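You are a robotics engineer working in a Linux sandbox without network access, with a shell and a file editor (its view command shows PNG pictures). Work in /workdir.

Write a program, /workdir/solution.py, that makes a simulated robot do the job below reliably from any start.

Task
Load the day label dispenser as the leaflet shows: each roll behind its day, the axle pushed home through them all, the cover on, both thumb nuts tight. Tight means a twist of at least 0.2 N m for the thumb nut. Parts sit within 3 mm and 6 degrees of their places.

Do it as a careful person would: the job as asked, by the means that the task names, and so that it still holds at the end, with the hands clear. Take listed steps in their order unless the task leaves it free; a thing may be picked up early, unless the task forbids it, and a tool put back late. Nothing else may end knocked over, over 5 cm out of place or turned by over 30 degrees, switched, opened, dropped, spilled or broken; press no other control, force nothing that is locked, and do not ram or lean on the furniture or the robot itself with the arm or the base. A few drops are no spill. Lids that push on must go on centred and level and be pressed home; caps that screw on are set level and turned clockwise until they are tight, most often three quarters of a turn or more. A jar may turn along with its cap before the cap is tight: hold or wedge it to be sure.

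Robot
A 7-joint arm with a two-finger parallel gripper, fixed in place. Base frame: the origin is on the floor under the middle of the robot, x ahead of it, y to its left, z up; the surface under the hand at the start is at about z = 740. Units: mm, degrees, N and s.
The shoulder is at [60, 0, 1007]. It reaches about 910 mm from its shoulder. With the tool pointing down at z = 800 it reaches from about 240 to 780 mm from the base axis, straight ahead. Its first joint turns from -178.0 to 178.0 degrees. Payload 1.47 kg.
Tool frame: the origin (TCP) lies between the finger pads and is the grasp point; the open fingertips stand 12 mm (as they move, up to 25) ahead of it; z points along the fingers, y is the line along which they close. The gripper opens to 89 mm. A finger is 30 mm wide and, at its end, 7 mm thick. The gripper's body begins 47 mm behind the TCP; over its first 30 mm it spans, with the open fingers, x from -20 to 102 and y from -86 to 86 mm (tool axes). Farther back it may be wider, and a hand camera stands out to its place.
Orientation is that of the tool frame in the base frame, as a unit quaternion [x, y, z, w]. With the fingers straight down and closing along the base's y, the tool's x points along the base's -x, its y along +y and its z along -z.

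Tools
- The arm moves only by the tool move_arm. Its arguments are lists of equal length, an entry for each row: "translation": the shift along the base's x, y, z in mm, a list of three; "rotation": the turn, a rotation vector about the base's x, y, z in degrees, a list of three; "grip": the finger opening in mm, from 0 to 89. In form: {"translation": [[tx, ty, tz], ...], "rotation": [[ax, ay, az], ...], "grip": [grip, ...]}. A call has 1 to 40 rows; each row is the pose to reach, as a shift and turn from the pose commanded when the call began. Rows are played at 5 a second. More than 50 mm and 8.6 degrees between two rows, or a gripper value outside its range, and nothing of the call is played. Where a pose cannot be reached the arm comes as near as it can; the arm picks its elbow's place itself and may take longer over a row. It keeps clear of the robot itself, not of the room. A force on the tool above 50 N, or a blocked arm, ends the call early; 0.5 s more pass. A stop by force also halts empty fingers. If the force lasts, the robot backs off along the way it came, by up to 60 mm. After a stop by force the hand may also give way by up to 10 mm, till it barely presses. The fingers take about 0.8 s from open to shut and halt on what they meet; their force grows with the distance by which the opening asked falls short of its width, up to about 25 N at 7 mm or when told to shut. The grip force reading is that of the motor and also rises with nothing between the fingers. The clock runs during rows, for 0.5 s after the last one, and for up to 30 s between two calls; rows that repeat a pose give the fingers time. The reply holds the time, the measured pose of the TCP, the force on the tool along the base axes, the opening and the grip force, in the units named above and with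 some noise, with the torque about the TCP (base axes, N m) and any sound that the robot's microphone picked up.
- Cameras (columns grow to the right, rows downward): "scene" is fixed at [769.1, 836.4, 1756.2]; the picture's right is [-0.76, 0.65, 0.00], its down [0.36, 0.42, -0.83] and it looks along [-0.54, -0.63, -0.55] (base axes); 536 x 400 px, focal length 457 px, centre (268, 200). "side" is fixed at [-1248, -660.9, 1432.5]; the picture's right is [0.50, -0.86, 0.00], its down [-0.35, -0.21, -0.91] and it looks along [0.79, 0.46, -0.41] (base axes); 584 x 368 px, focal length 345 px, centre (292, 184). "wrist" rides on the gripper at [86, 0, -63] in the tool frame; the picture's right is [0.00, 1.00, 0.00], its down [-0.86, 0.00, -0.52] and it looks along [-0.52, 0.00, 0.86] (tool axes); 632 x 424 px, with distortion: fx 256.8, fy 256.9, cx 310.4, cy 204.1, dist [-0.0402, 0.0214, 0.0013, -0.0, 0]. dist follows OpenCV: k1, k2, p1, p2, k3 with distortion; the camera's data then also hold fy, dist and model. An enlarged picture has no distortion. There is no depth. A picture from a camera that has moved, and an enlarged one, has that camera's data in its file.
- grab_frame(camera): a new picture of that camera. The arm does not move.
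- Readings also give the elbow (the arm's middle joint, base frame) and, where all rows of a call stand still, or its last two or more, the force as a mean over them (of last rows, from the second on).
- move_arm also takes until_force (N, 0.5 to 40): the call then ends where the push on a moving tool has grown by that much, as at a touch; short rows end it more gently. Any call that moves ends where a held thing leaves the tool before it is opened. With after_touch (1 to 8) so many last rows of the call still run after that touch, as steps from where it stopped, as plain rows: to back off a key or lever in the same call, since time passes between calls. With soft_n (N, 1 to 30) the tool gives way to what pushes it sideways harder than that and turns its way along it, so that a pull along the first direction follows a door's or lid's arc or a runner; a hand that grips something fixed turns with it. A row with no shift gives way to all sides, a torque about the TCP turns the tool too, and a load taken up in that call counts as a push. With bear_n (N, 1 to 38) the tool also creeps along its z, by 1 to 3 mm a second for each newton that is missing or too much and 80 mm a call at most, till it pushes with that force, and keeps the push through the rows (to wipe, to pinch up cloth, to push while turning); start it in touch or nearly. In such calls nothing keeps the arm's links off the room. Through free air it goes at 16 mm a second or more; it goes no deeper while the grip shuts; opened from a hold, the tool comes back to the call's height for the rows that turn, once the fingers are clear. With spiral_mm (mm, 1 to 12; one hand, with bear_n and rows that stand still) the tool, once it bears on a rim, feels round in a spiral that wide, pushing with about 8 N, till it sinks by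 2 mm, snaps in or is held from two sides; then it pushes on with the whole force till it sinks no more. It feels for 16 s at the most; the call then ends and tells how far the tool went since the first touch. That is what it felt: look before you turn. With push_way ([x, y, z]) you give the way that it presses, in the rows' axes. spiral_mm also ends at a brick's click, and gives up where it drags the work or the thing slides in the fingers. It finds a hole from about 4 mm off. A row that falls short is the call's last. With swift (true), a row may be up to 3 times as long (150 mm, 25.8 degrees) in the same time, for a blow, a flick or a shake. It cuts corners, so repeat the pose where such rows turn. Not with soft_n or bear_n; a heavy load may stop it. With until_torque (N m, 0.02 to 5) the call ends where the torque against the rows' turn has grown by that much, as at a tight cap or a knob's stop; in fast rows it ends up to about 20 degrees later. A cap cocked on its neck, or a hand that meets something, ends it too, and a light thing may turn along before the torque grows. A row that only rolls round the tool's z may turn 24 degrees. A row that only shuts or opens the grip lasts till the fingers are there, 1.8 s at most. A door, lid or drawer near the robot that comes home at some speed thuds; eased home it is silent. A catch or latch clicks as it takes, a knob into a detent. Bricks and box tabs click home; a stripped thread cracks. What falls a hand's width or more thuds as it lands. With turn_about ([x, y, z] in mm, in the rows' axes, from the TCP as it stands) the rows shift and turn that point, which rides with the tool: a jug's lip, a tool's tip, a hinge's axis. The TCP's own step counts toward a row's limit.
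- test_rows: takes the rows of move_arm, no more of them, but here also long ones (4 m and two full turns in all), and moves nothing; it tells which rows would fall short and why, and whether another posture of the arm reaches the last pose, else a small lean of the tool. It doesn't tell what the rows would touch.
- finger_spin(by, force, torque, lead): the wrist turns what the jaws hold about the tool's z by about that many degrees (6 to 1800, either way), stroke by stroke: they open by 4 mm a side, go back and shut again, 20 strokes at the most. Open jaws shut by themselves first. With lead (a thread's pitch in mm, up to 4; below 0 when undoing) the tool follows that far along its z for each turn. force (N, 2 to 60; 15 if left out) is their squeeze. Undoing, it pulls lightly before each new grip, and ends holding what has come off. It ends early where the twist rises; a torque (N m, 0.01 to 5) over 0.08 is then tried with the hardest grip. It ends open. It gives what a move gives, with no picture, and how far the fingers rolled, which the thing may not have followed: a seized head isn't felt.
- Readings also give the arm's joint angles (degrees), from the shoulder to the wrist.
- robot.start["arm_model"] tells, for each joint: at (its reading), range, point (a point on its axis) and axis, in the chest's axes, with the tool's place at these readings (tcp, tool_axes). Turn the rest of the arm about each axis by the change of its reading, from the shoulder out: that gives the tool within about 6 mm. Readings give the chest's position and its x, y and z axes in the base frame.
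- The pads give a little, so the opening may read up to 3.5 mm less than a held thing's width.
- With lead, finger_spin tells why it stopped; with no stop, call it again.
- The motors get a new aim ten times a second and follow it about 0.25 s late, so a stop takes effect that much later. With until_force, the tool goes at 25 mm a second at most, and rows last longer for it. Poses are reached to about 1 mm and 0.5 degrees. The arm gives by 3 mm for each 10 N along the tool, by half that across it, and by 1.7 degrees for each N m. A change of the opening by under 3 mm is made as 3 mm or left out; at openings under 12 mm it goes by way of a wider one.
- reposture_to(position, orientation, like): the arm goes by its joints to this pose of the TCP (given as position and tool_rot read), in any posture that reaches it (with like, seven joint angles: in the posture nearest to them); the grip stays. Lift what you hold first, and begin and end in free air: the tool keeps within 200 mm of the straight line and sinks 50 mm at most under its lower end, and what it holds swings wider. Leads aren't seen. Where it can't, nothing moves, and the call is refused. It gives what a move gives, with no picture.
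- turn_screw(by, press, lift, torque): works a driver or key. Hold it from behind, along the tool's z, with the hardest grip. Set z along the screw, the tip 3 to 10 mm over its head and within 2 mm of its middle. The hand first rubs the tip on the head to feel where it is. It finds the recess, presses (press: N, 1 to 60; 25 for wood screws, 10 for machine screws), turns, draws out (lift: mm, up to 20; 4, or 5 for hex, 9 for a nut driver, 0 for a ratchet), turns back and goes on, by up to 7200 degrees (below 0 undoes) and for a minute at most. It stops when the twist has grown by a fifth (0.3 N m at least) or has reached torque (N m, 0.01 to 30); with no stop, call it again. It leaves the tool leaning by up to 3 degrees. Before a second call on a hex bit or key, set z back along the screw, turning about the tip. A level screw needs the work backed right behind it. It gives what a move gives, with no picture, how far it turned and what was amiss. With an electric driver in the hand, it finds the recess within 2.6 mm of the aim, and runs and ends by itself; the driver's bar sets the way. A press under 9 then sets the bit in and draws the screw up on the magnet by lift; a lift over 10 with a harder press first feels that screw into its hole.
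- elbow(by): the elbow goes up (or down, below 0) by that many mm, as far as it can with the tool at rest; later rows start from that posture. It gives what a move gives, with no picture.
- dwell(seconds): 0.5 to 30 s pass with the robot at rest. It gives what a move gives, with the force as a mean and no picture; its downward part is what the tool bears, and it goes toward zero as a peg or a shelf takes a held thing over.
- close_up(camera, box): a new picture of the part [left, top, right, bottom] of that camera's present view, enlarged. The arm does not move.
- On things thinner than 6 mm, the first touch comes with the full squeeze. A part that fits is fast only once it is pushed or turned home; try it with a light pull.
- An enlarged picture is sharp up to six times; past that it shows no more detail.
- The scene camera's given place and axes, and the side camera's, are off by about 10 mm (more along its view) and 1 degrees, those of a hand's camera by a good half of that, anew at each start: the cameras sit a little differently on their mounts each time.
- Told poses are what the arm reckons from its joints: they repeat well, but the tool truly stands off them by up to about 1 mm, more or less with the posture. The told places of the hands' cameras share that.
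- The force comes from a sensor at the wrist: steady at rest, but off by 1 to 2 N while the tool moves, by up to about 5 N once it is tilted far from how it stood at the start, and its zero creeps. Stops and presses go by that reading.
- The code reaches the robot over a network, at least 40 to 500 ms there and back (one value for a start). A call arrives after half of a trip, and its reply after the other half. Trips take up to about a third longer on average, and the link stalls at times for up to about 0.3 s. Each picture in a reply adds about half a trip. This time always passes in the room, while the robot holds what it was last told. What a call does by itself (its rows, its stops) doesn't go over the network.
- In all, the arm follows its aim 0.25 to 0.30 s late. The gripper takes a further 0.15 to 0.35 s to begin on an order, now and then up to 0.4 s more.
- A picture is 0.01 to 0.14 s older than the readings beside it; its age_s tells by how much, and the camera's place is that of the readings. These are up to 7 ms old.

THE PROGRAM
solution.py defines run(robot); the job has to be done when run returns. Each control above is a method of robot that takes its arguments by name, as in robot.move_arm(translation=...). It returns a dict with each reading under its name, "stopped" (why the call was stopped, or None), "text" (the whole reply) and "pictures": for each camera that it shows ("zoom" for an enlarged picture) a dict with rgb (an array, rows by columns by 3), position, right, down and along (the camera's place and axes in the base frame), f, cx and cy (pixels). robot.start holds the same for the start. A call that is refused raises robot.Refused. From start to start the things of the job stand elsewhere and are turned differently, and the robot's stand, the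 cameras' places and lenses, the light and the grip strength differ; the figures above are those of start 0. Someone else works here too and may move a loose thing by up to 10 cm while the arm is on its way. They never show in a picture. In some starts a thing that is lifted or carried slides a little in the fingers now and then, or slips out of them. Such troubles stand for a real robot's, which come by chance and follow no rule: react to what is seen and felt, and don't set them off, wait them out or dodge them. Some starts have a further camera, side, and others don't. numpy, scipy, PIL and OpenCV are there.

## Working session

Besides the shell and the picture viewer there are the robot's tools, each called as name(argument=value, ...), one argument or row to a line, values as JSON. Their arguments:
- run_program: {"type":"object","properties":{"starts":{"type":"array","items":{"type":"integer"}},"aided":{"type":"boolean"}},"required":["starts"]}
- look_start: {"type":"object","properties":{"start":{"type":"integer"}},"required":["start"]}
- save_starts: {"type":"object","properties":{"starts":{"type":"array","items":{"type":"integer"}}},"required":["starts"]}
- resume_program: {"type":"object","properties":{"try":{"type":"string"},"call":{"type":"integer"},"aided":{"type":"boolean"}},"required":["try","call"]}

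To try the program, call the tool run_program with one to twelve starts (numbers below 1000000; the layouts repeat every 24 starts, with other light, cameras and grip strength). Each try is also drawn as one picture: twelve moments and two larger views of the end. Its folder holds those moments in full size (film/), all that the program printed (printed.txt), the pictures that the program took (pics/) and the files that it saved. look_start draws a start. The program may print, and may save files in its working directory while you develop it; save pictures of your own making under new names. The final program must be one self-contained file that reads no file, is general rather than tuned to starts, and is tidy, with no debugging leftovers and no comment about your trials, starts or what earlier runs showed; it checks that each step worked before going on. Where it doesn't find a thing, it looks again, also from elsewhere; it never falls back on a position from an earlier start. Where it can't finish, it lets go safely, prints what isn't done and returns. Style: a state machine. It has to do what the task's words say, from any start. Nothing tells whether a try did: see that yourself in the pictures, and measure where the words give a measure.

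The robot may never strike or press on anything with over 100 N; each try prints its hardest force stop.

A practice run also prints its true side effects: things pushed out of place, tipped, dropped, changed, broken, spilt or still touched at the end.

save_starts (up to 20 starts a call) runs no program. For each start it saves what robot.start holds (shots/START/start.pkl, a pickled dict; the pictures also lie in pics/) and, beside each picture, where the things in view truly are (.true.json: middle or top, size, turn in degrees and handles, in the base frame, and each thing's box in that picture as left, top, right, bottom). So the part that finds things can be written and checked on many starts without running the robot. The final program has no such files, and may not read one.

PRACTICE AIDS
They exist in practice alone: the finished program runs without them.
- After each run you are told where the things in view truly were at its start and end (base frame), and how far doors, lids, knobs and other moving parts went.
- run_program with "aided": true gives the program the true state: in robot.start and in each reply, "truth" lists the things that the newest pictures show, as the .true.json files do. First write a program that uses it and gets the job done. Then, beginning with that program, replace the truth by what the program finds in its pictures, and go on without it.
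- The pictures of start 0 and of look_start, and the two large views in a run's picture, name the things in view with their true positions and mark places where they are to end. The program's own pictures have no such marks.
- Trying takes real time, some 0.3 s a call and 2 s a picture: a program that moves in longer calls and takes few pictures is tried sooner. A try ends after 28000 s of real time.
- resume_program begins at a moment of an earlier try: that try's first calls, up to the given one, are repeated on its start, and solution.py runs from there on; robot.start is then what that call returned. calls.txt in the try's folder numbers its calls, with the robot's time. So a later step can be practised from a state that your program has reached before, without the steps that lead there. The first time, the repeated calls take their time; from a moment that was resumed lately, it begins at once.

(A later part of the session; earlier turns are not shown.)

View /workdir/tmp/a.png

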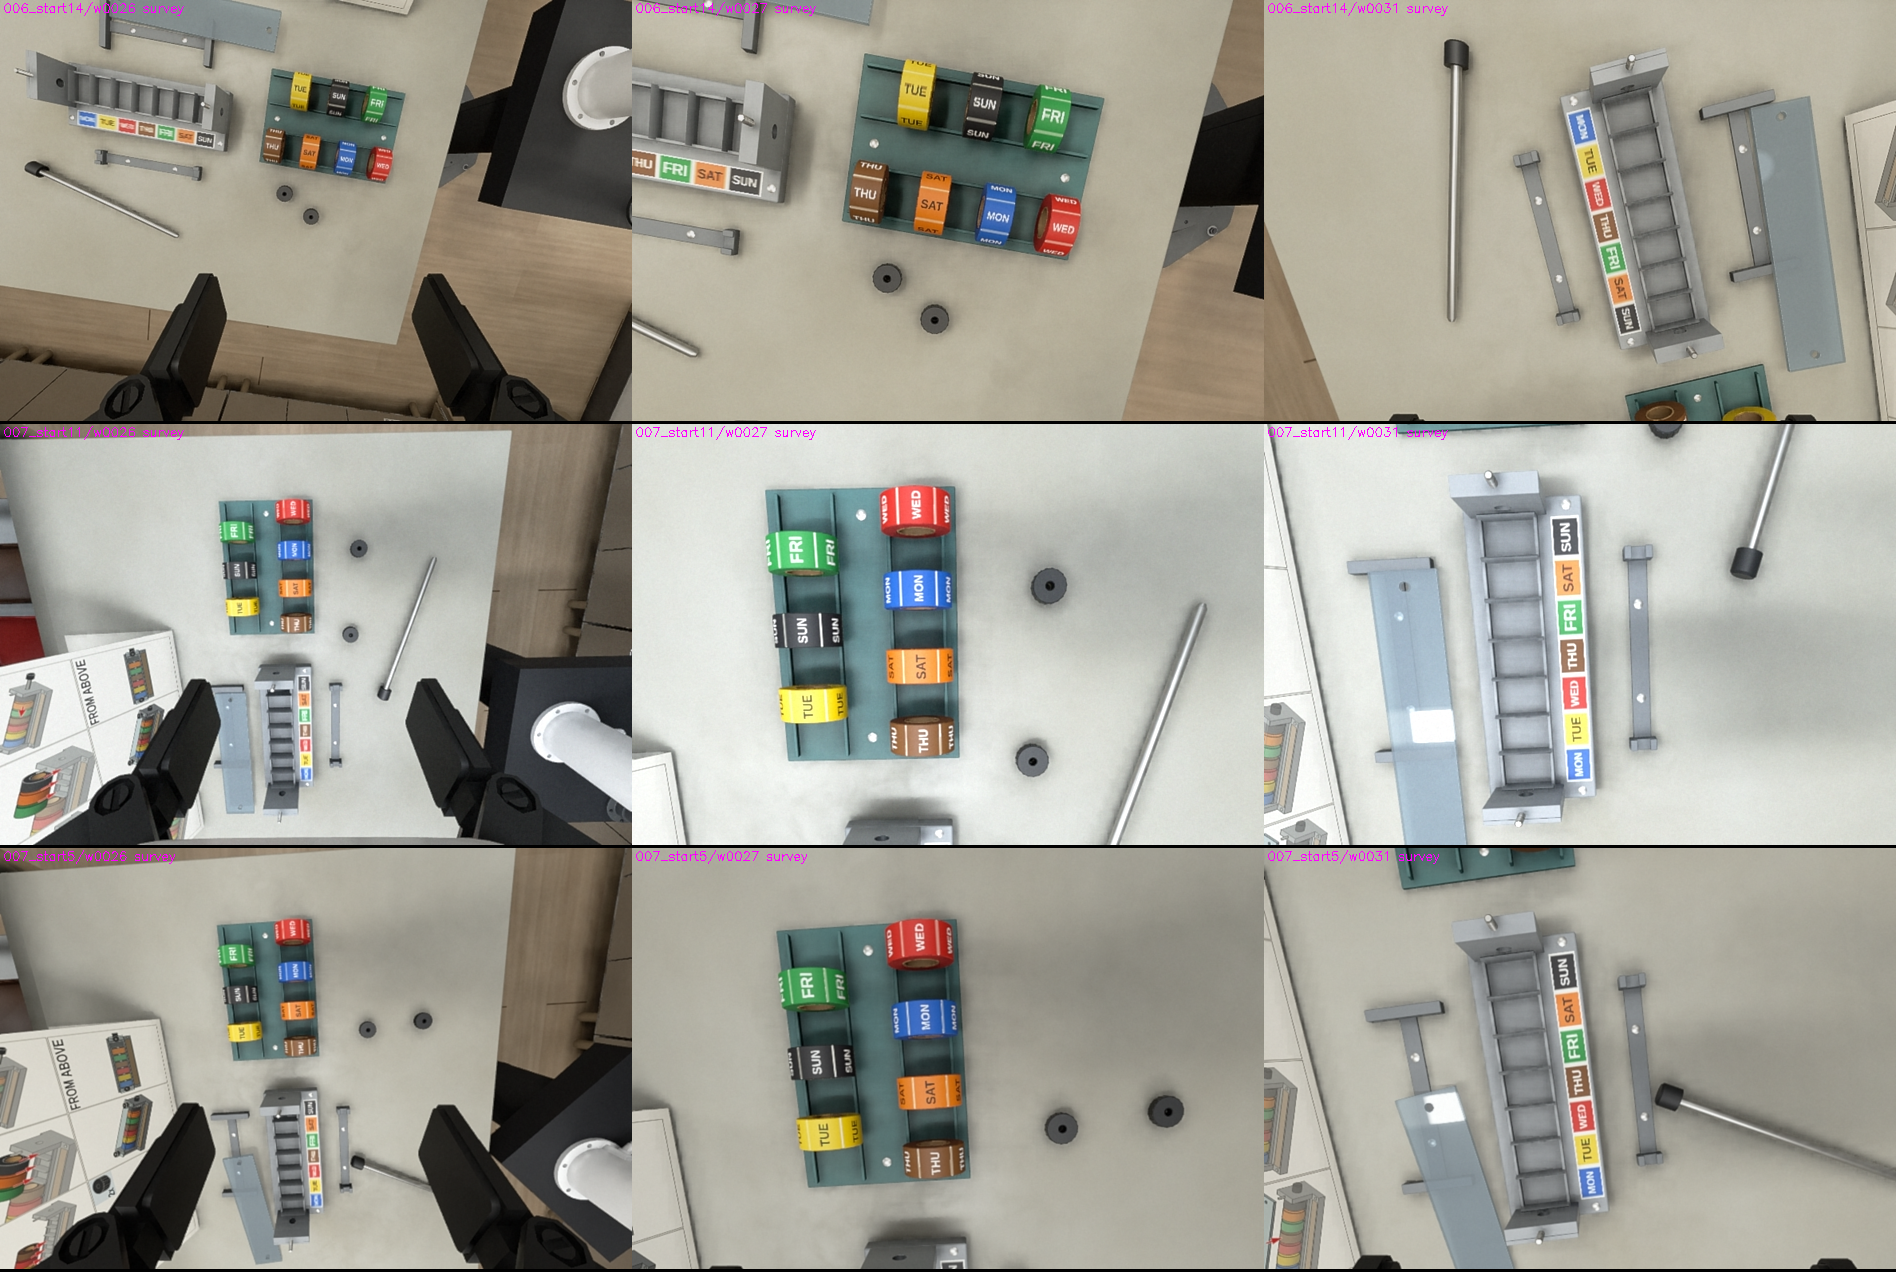

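View /workdir/tmp/b.png

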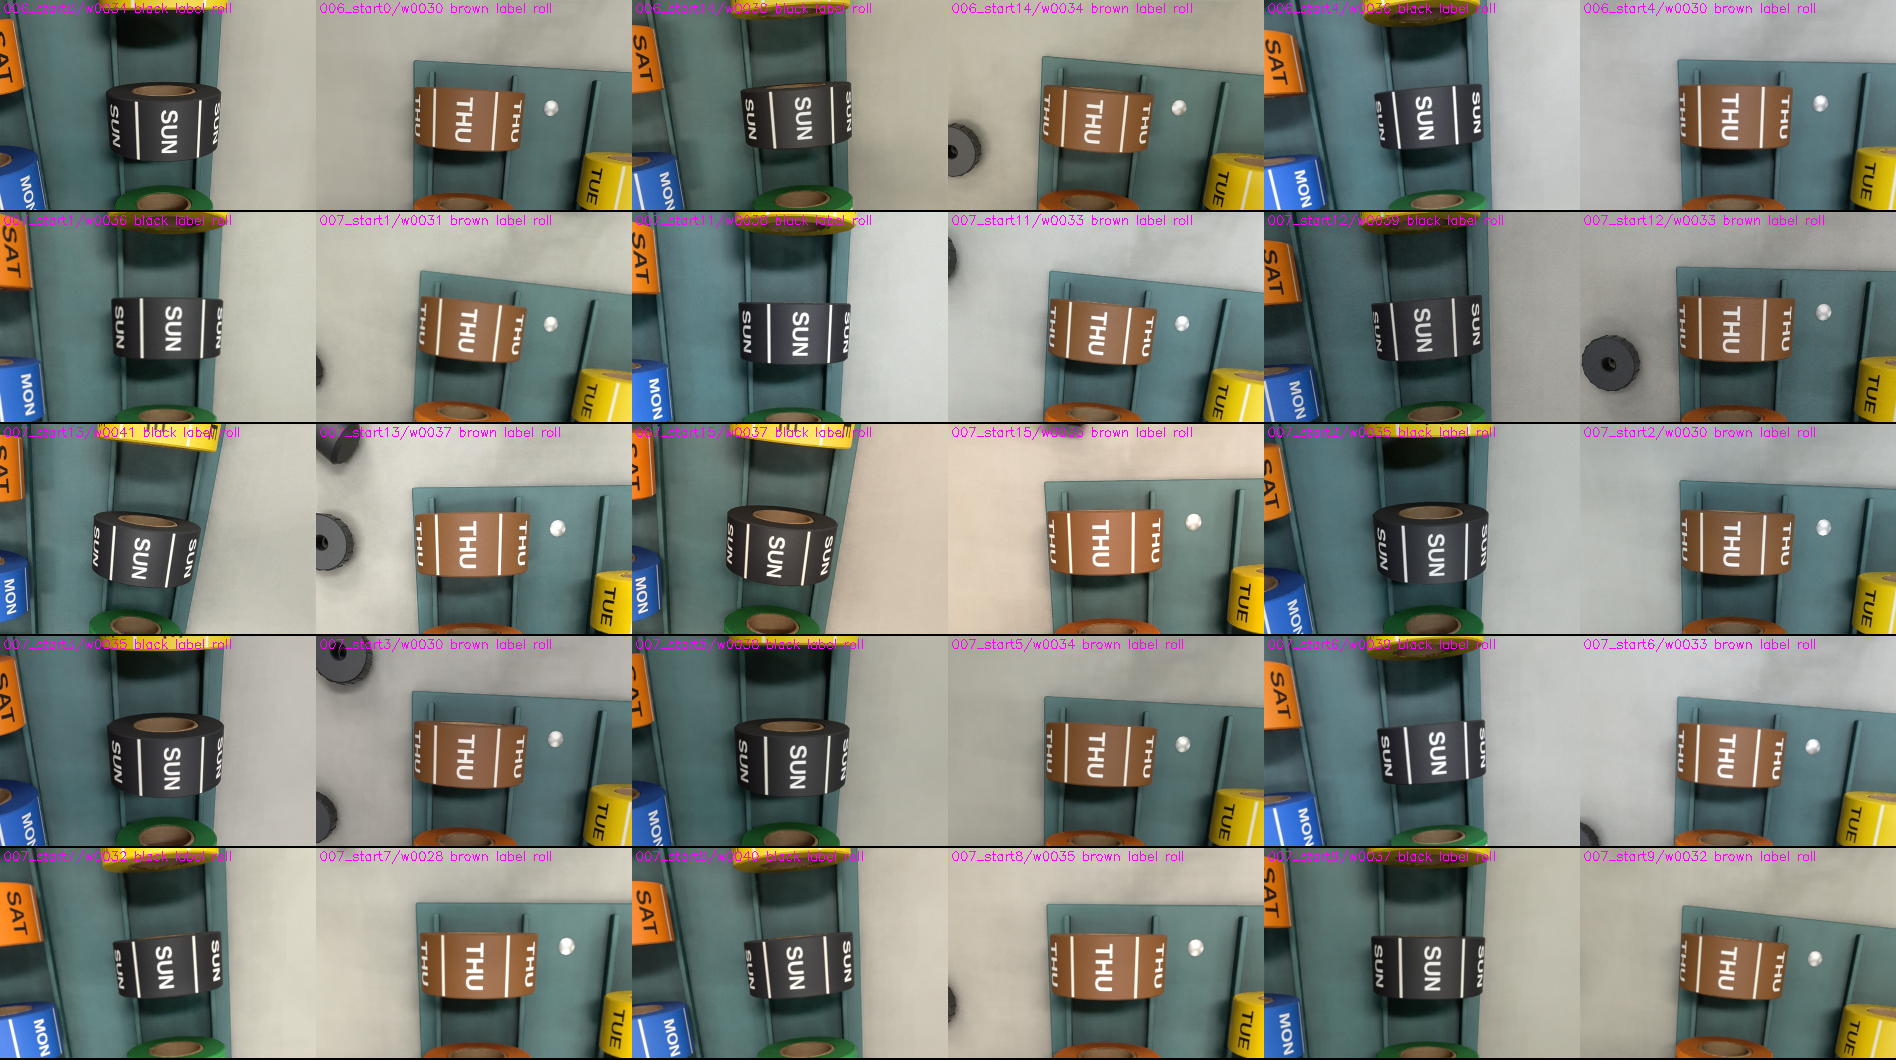

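```bash
cd /workdir && cat mk.sh && wc -l src/*.py && cat src/a_base.py
```

```text
#!/bin/bash
cd /workdir/src; cat a_base.py b_view.py c_room.py d_*.py e_*.py 2>/dev/null > ../solution.py
for f in "$@"; do cat $f.py >> ../solution.py; done
python3 -m py_compile ../solution.py
  255 src/a_base.py
  232 src/b_view.py
   62 src/c_room.py
   50 src/dev.py
   84 src/e_job.py
   21 src/x1.py
  704 total
"""Loads the day label dispenser: seven rolls, the axle, the cover and two thumb nuts.

The day strip on the dispenser gives the dispenser's frame and calibrates the
hand camera.  That frame has its origin on the table under the middle of the
axle, u along the axle toward MON, v toward the day strip and z up.  A state
machine then looks for each part, fits it, and checks it before going on.
Units: mm, degrees, N.
"""
import cv2
import numpy as np
from scipy.optimize import least_squares
from scipy.spatial.transform import Rotation

# The arm and its hand.
SHOULDER = np.array([60.0, 0.0, 1007.0])
ARM_SPAN = 641.0            # shoulder to wrist centre, with the elbow still a little bent
WRIST_BACK, WRIST_SIDE = 247.0, 76.0
LENS = np.array([86.0, 0.0, -63.0])
LENS_ALONG = np.array([-0.517, 0.0, 0.856])
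TABLE_NOMINAL = 740.0
OPEN = 89.0

# The dispenser, in its own frame.
DAYS = ('blue', 'yellow', 'red', 'brown', 'green', 'orange', 'black')
BAY_U = 93.0 - 31.0 * np.arange(7)
BASE_TOP = 20.0
LABEL_V, LABEL_Z, LABEL_HALF = 43.8, 20.4, (13.5, 9.7)
WALL_IN, WALL_OUT, WALL_HALF, WALL_TOP = 110.0, 123.5, 30.0, 77.5
BORE_Z = 46.0
STUD_U, STUD_TOP = 117.0, 95.5

EX, EY, EZ = np.eye(3)


def unit(v):
    return v / np.linalg.norm(v, axis=-1, keepdims=True)


def wrap(angle):
    return (angle + 180.0) % 360.0 - 180.0


def turn(vector):
    """The matrix of a rotation vector in degrees."""
    return Rotation.from_rotvec(vector, degrees=True).as_matrix()


def turn_between(start, end):
    """The rotation vector, in degrees, that takes one orientation to another."""
    return Rotation.from_matrix(end @ start.T).as_rotvec(degrees=True)


def level(heading):
    """The horizontal unit vector with this heading."""
    return np.array([np.cos(np.radians(heading)), np.sin(np.radians(heading)), 0.0])


def heading_of(v):
    return float(np.degrees(np.arctan2(v[1], v[0])))


def attitude(heading, lean=0.0, side=0.0):
    """A tool orientation: fingers down with the camera toward `heading`, then the
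    fingers swung toward that heading by `lean` and to the left of it by `side`."""
    x = level(heading)
    y = np.cross(-EZ, x)
    return turn(lean * y) @ turn(side * x) @ np.column_stack([x, y, -EZ])


def split(R):
    """An orientation as the heading of the upright tool and the tilt that follows."""
    axis = np.cross(-EZ, R[:, 2])
    size = np.linalg.norm(axis)
    tilt = axis / max(size, 1e-9) * np.degrees(np.arctan2(size, -R[2, 2]))
    return heading_of((turn(-tilt) @ R)[:, 0]), tilt


def azimuth(p):
    return heading_of(p - SHOULDER)


def stretch(p, R):
    """How far the wrist centre is from the shoulder at this tool pose."""
    d = p - WRIST_BACK * R[:, 2] - SHOULDER
    along = d @ R[:, 2]
    return float(np.hypot(along, np.sqrt(max(d @ d - along ** 2, 0.0)) - WRIST_SIDE))


def wrist_roll(p, R):
    """Roughly the last joint's angle: zero with the camera facing away from the shoulder."""
    d = R.T @ (p - SHOULDER)
    return heading_of(d)


def in_reach(p, R, margin=0.0):
    d = R.T @ (p - SHOULDER)
    return (300.0 < stretch(p, R) < ARM_SPAN - margin and abs(wrist_roll(p, R)) < 155.0
            and np.hypot(d[0], d[1]) > 170.0)


def lean_into_reach(p, R):
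    """The orientation, tipped away from the shoulder as far as the reach demands."""
    axis = np.cross(level(azimuth(p)), EZ)
    for angle in np.arange(0.0, 70.0, 1.0):
        tipped = turn(angle * axis) @ R
        if stretch(p, tipped) <= ARM_SPAN:
            return tipped
    return R


def tip_ahead(opening):
    """How far the fingertips stand ahead of the TCP: they swing on 55 mm links."""
    return float(np.sqrt(55.0 ** 2 - (opening / 2.0 - 9.0) ** 2) - 29.9)


class Frame:
    """A rigid placement: `out` takes its coordinates to the parent's, `into` back."""

    def __init__(self, origin, axes):
        self.origin, self.axes = np.asarray(origin, float), np.asarray(axes, float)

    def out(self, points):
        return np.asarray(points, float) @ self.axes.T + self.origin

    def into(self, points):
        return (np.asarray(points, float) - self.origin) @ self.axes

    def carry(self, inner):
        return Frame(self.out(inner.origin), self.axes @ inner.axes)

    def holding(self, other):
        return Frame(self.into(other.origin), self.axes.T @ other.axes)

    @property
    def heading(self):
        return heading_of(self.axes[:, 0])


def flat_frame(origin, heading):
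    return Frame(origin, turn(heading * EZ))


class Trouble(Exception):
    """A step did not work out; the state machine decides what follows."""


class Hand:
    """The arm and gripper, driven by absolute poses."""

    def __init__(self, robot):
        self.robot = robot
        self.grip = OPEN
        self.note(robot.start)
        self.aim_p, self.aim_R = self.p, self.R

    def note(self, reply):
        self.reply = reply
        self.p = np.array(reply['position'], float)
        self.R = Rotation.from_quat(reply['tool_rot']).as_matrix()
        self.width = float(reply['grip_width'])
        self.force = np.array(reply.get('mean force', reply['force']), float)
        self.moment = np.array(reply['moment'], float)

    def resync(self, reply):
        """Takes over a reply after which the arm's aim is no longer the last row."""
        self.note(reply)
        self.aim_p, self.aim_R = self.p, self.R

    @property
    def frame(self):
        return Frame(self.p, self.R)

    def play(self, poses, grip=None, **options):
        """Runs through the poses; tells whether it got to the last without a stop."""
        if grip is not None:
            self.grip = float(np.clip(grip, 0.0, OPEN))
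        for first in range(0, len(poses), 40):
            part = poses[first:first + 40]
            reply = self.robot.move_arm(
                translation=[(p - self.aim_p).tolist() for p, _ in part],
                rotation=[turn_between(self.aim_R, R).tolist() for _, R in part],
                grip=[self.grip] * len(part), **options)
            if reply['stopped'] or 'out of reach' in reply['text']:
                self.resync(reply)
                return False
            if 'bear_n' in options or 'soft_n' in options:
                self.resync(reply)
            else:
                self.note(reply)
                self.aim_p, self.aim_R = part[-1]
        return True

    def line(self, p=None, R=None, step=30.0, rest=0, **options):
        """Goes straight to a pose, by `step` mm a row, and stays for `rest` rows."""
        p = self.aim_p if p is None else np.asarray(p, float)
        R = self.aim_R if R is None else R
        shift, spin = p - self.aim_p, turn_between(self.aim_R, R)
        n = int(np.ceil(max(np.linalg.norm(shift) / step, np.linalg.norm(spin) / min(7.0, step), 1)))
        parts = [(i + 1) / n for i in range(n)] + [1.0] * rest
        return self.play([(self.aim_p + k * shift, turn(k * spin) @ self.aim_R) for k in parts], **options)

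    def shift(self, by, **options):
        return self.line(self.aim_p + by, **options)

    def swing(self, start, end, step):
        """Poses from one to another around the shoulder, never rolling the wrist over its end."""
        (p0, R0), (p1, R1) = start, end
        (h0, tilt0), (h1, tilt1) = split(R0), split(R1)
        a0, da = azimuth(p0), wrap(azimuth(p1) - azimuth(p0))
        roll0, roll1 = wrap(h0 - a0), wrap(h1 - a0 - da)
        r0, r1 = (np.linalg.norm((p - SHOULDER)[:2]) for p in (p0, p1))
        length = np.linalg.norm([r1 - r0, np.radians(da) * max(r0, r1), p1[2] - p0[2]])
        angle = abs(roll1 - roll0 + da) + np.linalg.norm(tilt1 - tilt0)
        n = int(np.ceil(max(length / step, angle / 6.0, 1)))
        poses = []
        for k in np.arange(1, n) / n:
            p = SHOULDER + (r0 + k * (r1 - r0)) * level(a0 + k * da)
            p[2] = p0[2] + k * (p1[2] - p0[2])
            R = turn(tilt0 + k * (tilt1 - tilt0)) @ attitude(a0 + k * da + roll0 + k * (roll1 - roll0))
            poses.append((p, lean_into_reach(p, R)))
        return poses + [(p1, R1)]

    def travel(self, p, R, height, step=40.0, grip=None):
        """Goes to a pose through free air, no lower than `height` while it goes across."""
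        stops = [(self.aim_p, self.aim_R)]
        for q, Q in (stops[0], (p, R)):
            if q[2] < height:
                above = np.array([q[0], q[1], height])
                stops.append((above, lean_into_reach(above, Q)))
        stops.append((np.asarray(p, float), R))
        poses = [stops[0]]
        for end in stops[1:]:
            for q, Q in self.swing(poses[-1], end, step):
                q0, Q0 = poses[-1]
                spin = turn_between(Q0, Q)
                n = int(np.ceil(max(np.linalg.norm(spin) / 8.0, np.linalg.norm(q - q0) / 48.0, 1)))
                poses += [(q0 + (q - q0) * k / n, turn(spin * k / n) @ Q0) for k in range(1, n + 1)]
        if not self.play(poses[1:] + poses[-1:], grip=grip):
            raise Trouble('the arm was stopped on its way: %s' % (self.reply['stopped'] or 'out of reach'))
        self.trim()

    def trim(self):
        """In free air: takes out what has crept in between the aim and the reading."""
        p, R = self.aim_p, self.aim_R
        if np.abs(self.p - p).max() > 0.75 or np.linalg.norm(turn_between(self.R, R)) > 0.35:
            self.aim_p, self.aim_R = self.p, self.R
            self.line(p, R, rest=1)

        self.line(grip=opening, rest=3)

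    def feel(self):
        """The steady force on the tool."""
        self.line(rest=2)
        return self.force
```

```bash
cd /workdir && cat src/b_view.py
```

```text
class View:
    """An enlarged picture of the hand camera, with the camera's corrected place."""

    def __init__(self, picture, tool, opening, mount):
        self.rgb = picture['rgb']
        self.f = float(picture['f'])
        self.centre = np.array([picture['cx'], picture['cy']], float) - 0.5
        left, _, right = np.linalg.svd(np.column_stack([picture[k] for k in ('right', 'down', 'along')]))
        self.told = Frame(picture['position'], left @ right)
        self.tool, self.opening = tool, opening
        self.remount(mount)
        self.free = self.clear_of_fingers()

    def remount(self, mount):
        self.camera = self.told.carry(mount)

    def project(self, points, camera=None):
        q = (camera or self.camera).into(points)
        return q[..., :2] / np.maximum(q[..., 2:], 1.0) * self.f + self.centre

    def rays(self, pixels):
        q = (np.asarray(pixels, float) - self.centre) / self.f
        return unit(np.concatenate([q, np.ones_like(q[..., :1])], -1) @ self.camera.axes.T)

    def on_level(self, pixels, z):
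        """Where the pixels' rays meet the level plane at height z."""
        rays = self.rays(pixels)
        return self.camera.origin + rays * (z - self.camera.origin[2]) / np.minimum(rays[..., 2:], -1e-3)

    def scale_at(self, point):
        """Pixels to the millimetre at a point."""
        return self.f / max(self.camera.into(point)[2], 1.0)

    def outline(self, points):
        """The mask of the convex outline of a set of points."""
        mask = np.zeros(self.rgb.shape[:2], np.uint8)
        pixels = np.clip(self.project(points), -4000, 4000)
        cv2.fillConvexPoly(mask, cv2.convexHull(np.round(pixels * 4).astype(np.int32)), 1, shift=2)
        return mask.astype(bool)

    def clear_of_fingers(self, margin=None):
        if margin is None:
            margin = 1.2 if np.any(self.camera.origin != self.told.origin) else 7.0
        tip, inner = tip_ahead(self.opening), self.opening / 2.0
        blocks = [((-20, 20), (-52, 52), (-75, -47))]
        for s in (-1, 1):
            blocks.append(((-15, 15), (s * inner, s * (inner + 7)), (tip - 42, tip)))
            blocks.append(((-8, 8), (s * inner, s * (inner + 13)), (tip - 42, tip - 8)))
            blocks.append(((-15, 15), (s * min(inner - 2, 14), s * (inner + 42)), (tip - 80, tip - 56)))
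            blocks.append(((-15, 15), (s * (inner - 3), s * (inner + 24)), (tip - 58, tip - 38)))
        free = np.ones(self.rgb.shape[:2], bool)
        for spans in blocks:
            free &= ~self.outline(self.tool.out(corners(*[(min(a) - margin, max(a) + margin) for a in spans])))
        return free

    def sample(self, image, pixels):
        """The image at the pixels (rows by columns by 2); NaN where it does not show the scene."""
        pixels = np.clip(pixels, -10, 5000).astype(np.float32)
        x, y = pixels[..., 0], pixels[..., 1]
        values = cv2.remap(image.astype(np.float32), x, y, cv2.INTER_LINEAR)
        seen = cv2.remap(self.free.astype(np.float32), x, y, cv2.INTER_LINEAR) > 0.99
        values[~seen] = np.nan
        return values

    def plan(self, image, frame, us, vs, z):
        """The image as laid flat on the plane z of a frame; rows follow vs, columns us."""
        u, v = np.meshgrid(us, vs)
        return self.sample(image, self.project(frame.out(np.dstack([u, v, np.full_like(u, z)]))))


def corners(xs, ys, zs):
    return np.array([(x, y, z) for x in xs for y in ys for z in zs], float)


def bell(x, middle, width):
    return np.exp(-0.5 * ((x - middle) / width) ** 2)


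def ramp(x, low, high):
    return np.clip((x - low) / (high - low), 0.0, 1.0)


def balanced(view):
    """The picture with its colour cast taken out and the bright neutral surfaces at one."""
    rgb = cv2.GaussianBlur(view.rgb.astype(np.float32), (0, 0), 0.8)
    top, low = rgb.max(2), rgb.min(2)
    plain = view.free & (top - low < 0.22 * top) & (top < 253)
    if plain.sum() < 500:
        return rgb / 230.0
    plain &= top >= np.percentile(top[plain], 60)
    return rgb / np.median(rgb[plain], axis=0)


def hue_sat_val(rgb):
    return cv2.split(cv2.cvtColor(np.ascontiguousarray(rgb, np.float32), cv2.COLOR_RGB2HSV))


HUES = {'blue': (220, 16), 'yellow': (55, 10), 'red': (358, 9), 'green': (135, 18), 'orange': (27, 9)}


def label_maps(view):
    """How much each pixel looks like each of the brightly coloured day labels."""
    hue, sat, _ = hue_sat_val(balanced(view))
    return {name: bell(wrap(hue - middle), 0, width) * ramp(sat, 0.1, 0.3) for name, (middle, width) in HUES.items()}


def find_strip(view, centre, half, headings, res):
    """Searches around `centre` for the row of day labels: (score, the dispenser's frame)."""
    ground = flat_frame(centre, 0.0)
    steps = np.arange(-half, half + res / 2, res)
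    size = max(3, int(14 / res) | 1)
    maps = {}
    for name, image in label_maps(view).items():
        flat = np.nan_to_num(view.plan(image, ground, steps, steps, BASE_TOP))
        maps[name] = np.log(cv2.blur(flat, (size, size)) + 0.03)
    best = (-np.inf, None)
    for heading in headings:
        total = 0.0
        for name, image in maps.items():
            dx, dy, _ = BAY_U[DAYS.index(name)] * level(heading) / res
            total = total + cv2.warpAffine(image, np.array([[1, 0, -dx], [0, 1, -dy]]), image.shape[::-1],
                                           borderValue=np.log(0.03))
        total = cv2.GaussianBlur(total, (0, 0), 2.5 / res)
        row, col = np.unravel_index(total.argmax(), total.shape)
        if total[row, col] > best[0]:
            origin = ground.out([steps[col], steps[row], 0.0]) - LABEL_V * level(heading + 90)
            best = (total[row, col], flat_frame(origin, heading))
    return float(np.exp(best[0] / len(maps))), best[1]


def steps_along(profiles, offsets, span):
    """For each row of profiles, where it rises most steeply and by how much."""
    slope = np.nan_to_num(profiles[:, 2 * span:] - profiles[:, :-2 * span], nan=-1e3)
    slope[np.isnan(profiles).any(1)] = -1e3
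    peak = np.clip(slope.argmax(1), 1, slope.shape[1] - 2)
    rows = np.arange(len(slope))
    before, at, after = (slope[rows, peak + k] for k in (-1, 0, 1))
    fine = np.clip(0.5 * (after - before) / np.maximum(2 * at - before - after, 1e-6), -1, 1)
    inside = (at >= before) & (at >= after)
    return offsets[peak + span] + fine * (offsets[1] - offsets[0]), np.where(inside, at, 0.0)


def label_edges(view, frame, reach):
    """Measures the labels' borders: their points and normals, the pixel normals and the pixels found."""
    points, normals = [], []
    for u in BAY_U:
        for s in (-1, 1):
            for k in np.linspace(-0.75, 0.75, 5):
                points += [(u + s * LABEL_HALF[0], LABEL_V + k * LABEL_HALF[1], LABEL_Z),
                           (u + k * LABEL_HALF[0], LABEL_V + s * LABEL_HALF[1], LABEL_Z)]
                normals += [s * EX, s * EY]
    points, normals = np.array(points), np.array(normals)
    offsets = np.arange(-reach - 0.6, reach + 0.65, 0.1)
    darkest = cv2.GaussianBlur(view.rgb.min(2).astype(np.float32), (0, 0), 0.7)
    profiles = view.sample(darkest, view.project(frame.out(points[:, None] + offsets[:, None] * normals[:, None])))
    found, strength = steps_along(profiles, offsets, 5)
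    good = (strength > 18) & ~behind_walls(frame.into(view.camera.origin), points)
    hits = points + found[:, None] * normals
    pixels = view.project(frame.out(hits))
    tangent = unit(view.project(frame.out(hits + np.cross(EZ, normals))) - pixels)
    across = tangent[:, ::-1] * [1, -1] / view.scale_at(frame.out([0, LABEL_V, BASE_TOP]))
    return points[good], normals[good], across[good], pixels[good]


def behind_walls(eye, points, margin=4.0):
    """Which of the points (dispenser frame) an end wall hides from the eye."""
    k = np.linspace(0.03, 0.6, 40)[:, None, None]
    u, v, z = np.abs(points + k * (eye - points)).transpose(2, 0, 1)
    return ((u > WALL_IN - margin) & (u < WALL_OUT + margin) & (v < WALL_HALF + margin)
            & (z < WALL_TOP + margin)).any(0)


def calibrate(views, guesses):
    """Fits the camera's mount and the dispenser's frame to the label borders in all views."""
    start = guesses[0]

    def unpack(x):
        return (Frame(x[:3], turn(x[3:6])), flat_frame(start.origin + x[6:9], start.heading + x[9]),
                x[11:].reshape(-1, 3))

    def misfit(x):
        mount, frame, wobble = unpack(x)
        parts = []
        for view, (points, normals, across, pixels), off in zip(views, edges, wobble):
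            seen = view.project(frame.out(points + x[10] * normals) + off, view.told.carry(mount))
            parts.append(((seen - pixels) * across).sum(1) / 0.2)
        height = (frame.origin[2] - TABLE_NOMINAL) / 1.0
        return np.concatenate(parts + [x[:3] / 6.0, x[3:6] / 0.8, [height], wobble.ravel() / 0.08])

    x = np.zeros(11 + 3 * len(views))
    for reach in (3.0, 1.5, 1.0):
        edges = [label_edges(view, guess, reach) for view, guess in zip(views, guesses)]
        x = least_squares(misfit, x, loss='soft_l1', x_scale='jac', max_nfev=25).x
        mount, frame, wobble = unpack(x)
        for view in views:
            view.remount(mount)
        guesses = [frame] * len(views)
    count = sum(len(e[0]) for e in edges)
    error = float(np.median(np.abs(misfit(x)[:count]))) * 0.2 if count else np.inf
    return mount, frame, error, count


class Eye:
    """The hand camera."""

    def __init__(self, robot, hand):
        self.robot, self.hand = robot, hand
        self.mount = Frame(np.zeros(3), np.eye(3))
        picture = robot.start['pictures']['wrist']
        self.size = np.array(picture['rgb'].shape[1::-1], float)
        self.f, self.centre = picture['f'], np.array([picture['cx'], picture['cy']])
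        self.in_tool = hand.frame.holding(View(picture, hand.frame, hand.width, self.mount).told)

    def look(self, points=None):
        """A picture, enlarged to the given points if there are any."""
        low, high = np.zeros(2), self.size
        if points is not None:
            q = self.hand.frame.carry(self.in_tool).carry(self.mount).into(points)
            q = q[:, :2] / np.maximum(q[:, 2:], 1.0)
            pixels = np.clip(q * (1 - 0.02 * np.minimum((q ** 2).sum(1), 1.5))[:, None] * self.f + self.centre, 0, self.size)
            part = np.clip((np.ptp(pixels, axis=0) / self.size).max(), 1 / 6.0, 1.0)
            low = np.clip((pixels.min(0) + pixels.max(0) - part * self.size) / 2, 0, (1 - part) * self.size)
            high = low + part * self.size
        reply = self.robot.close_up(camera='wrist', box=[int(k) for k in (*low, *high)])
        return View(reply['pictures']['zoom'], self.hand.frame, self.hand.width, self.mount)


def viewpoint(target, distance, R, off_axis=0.0):
    """The TCP that shows the target at this distance, `off_axis` degrees clear of the picture's middle."""
    return target - R @ (LENS + distance * turn(off_axis * EY) @ LENS_ALONG)
```

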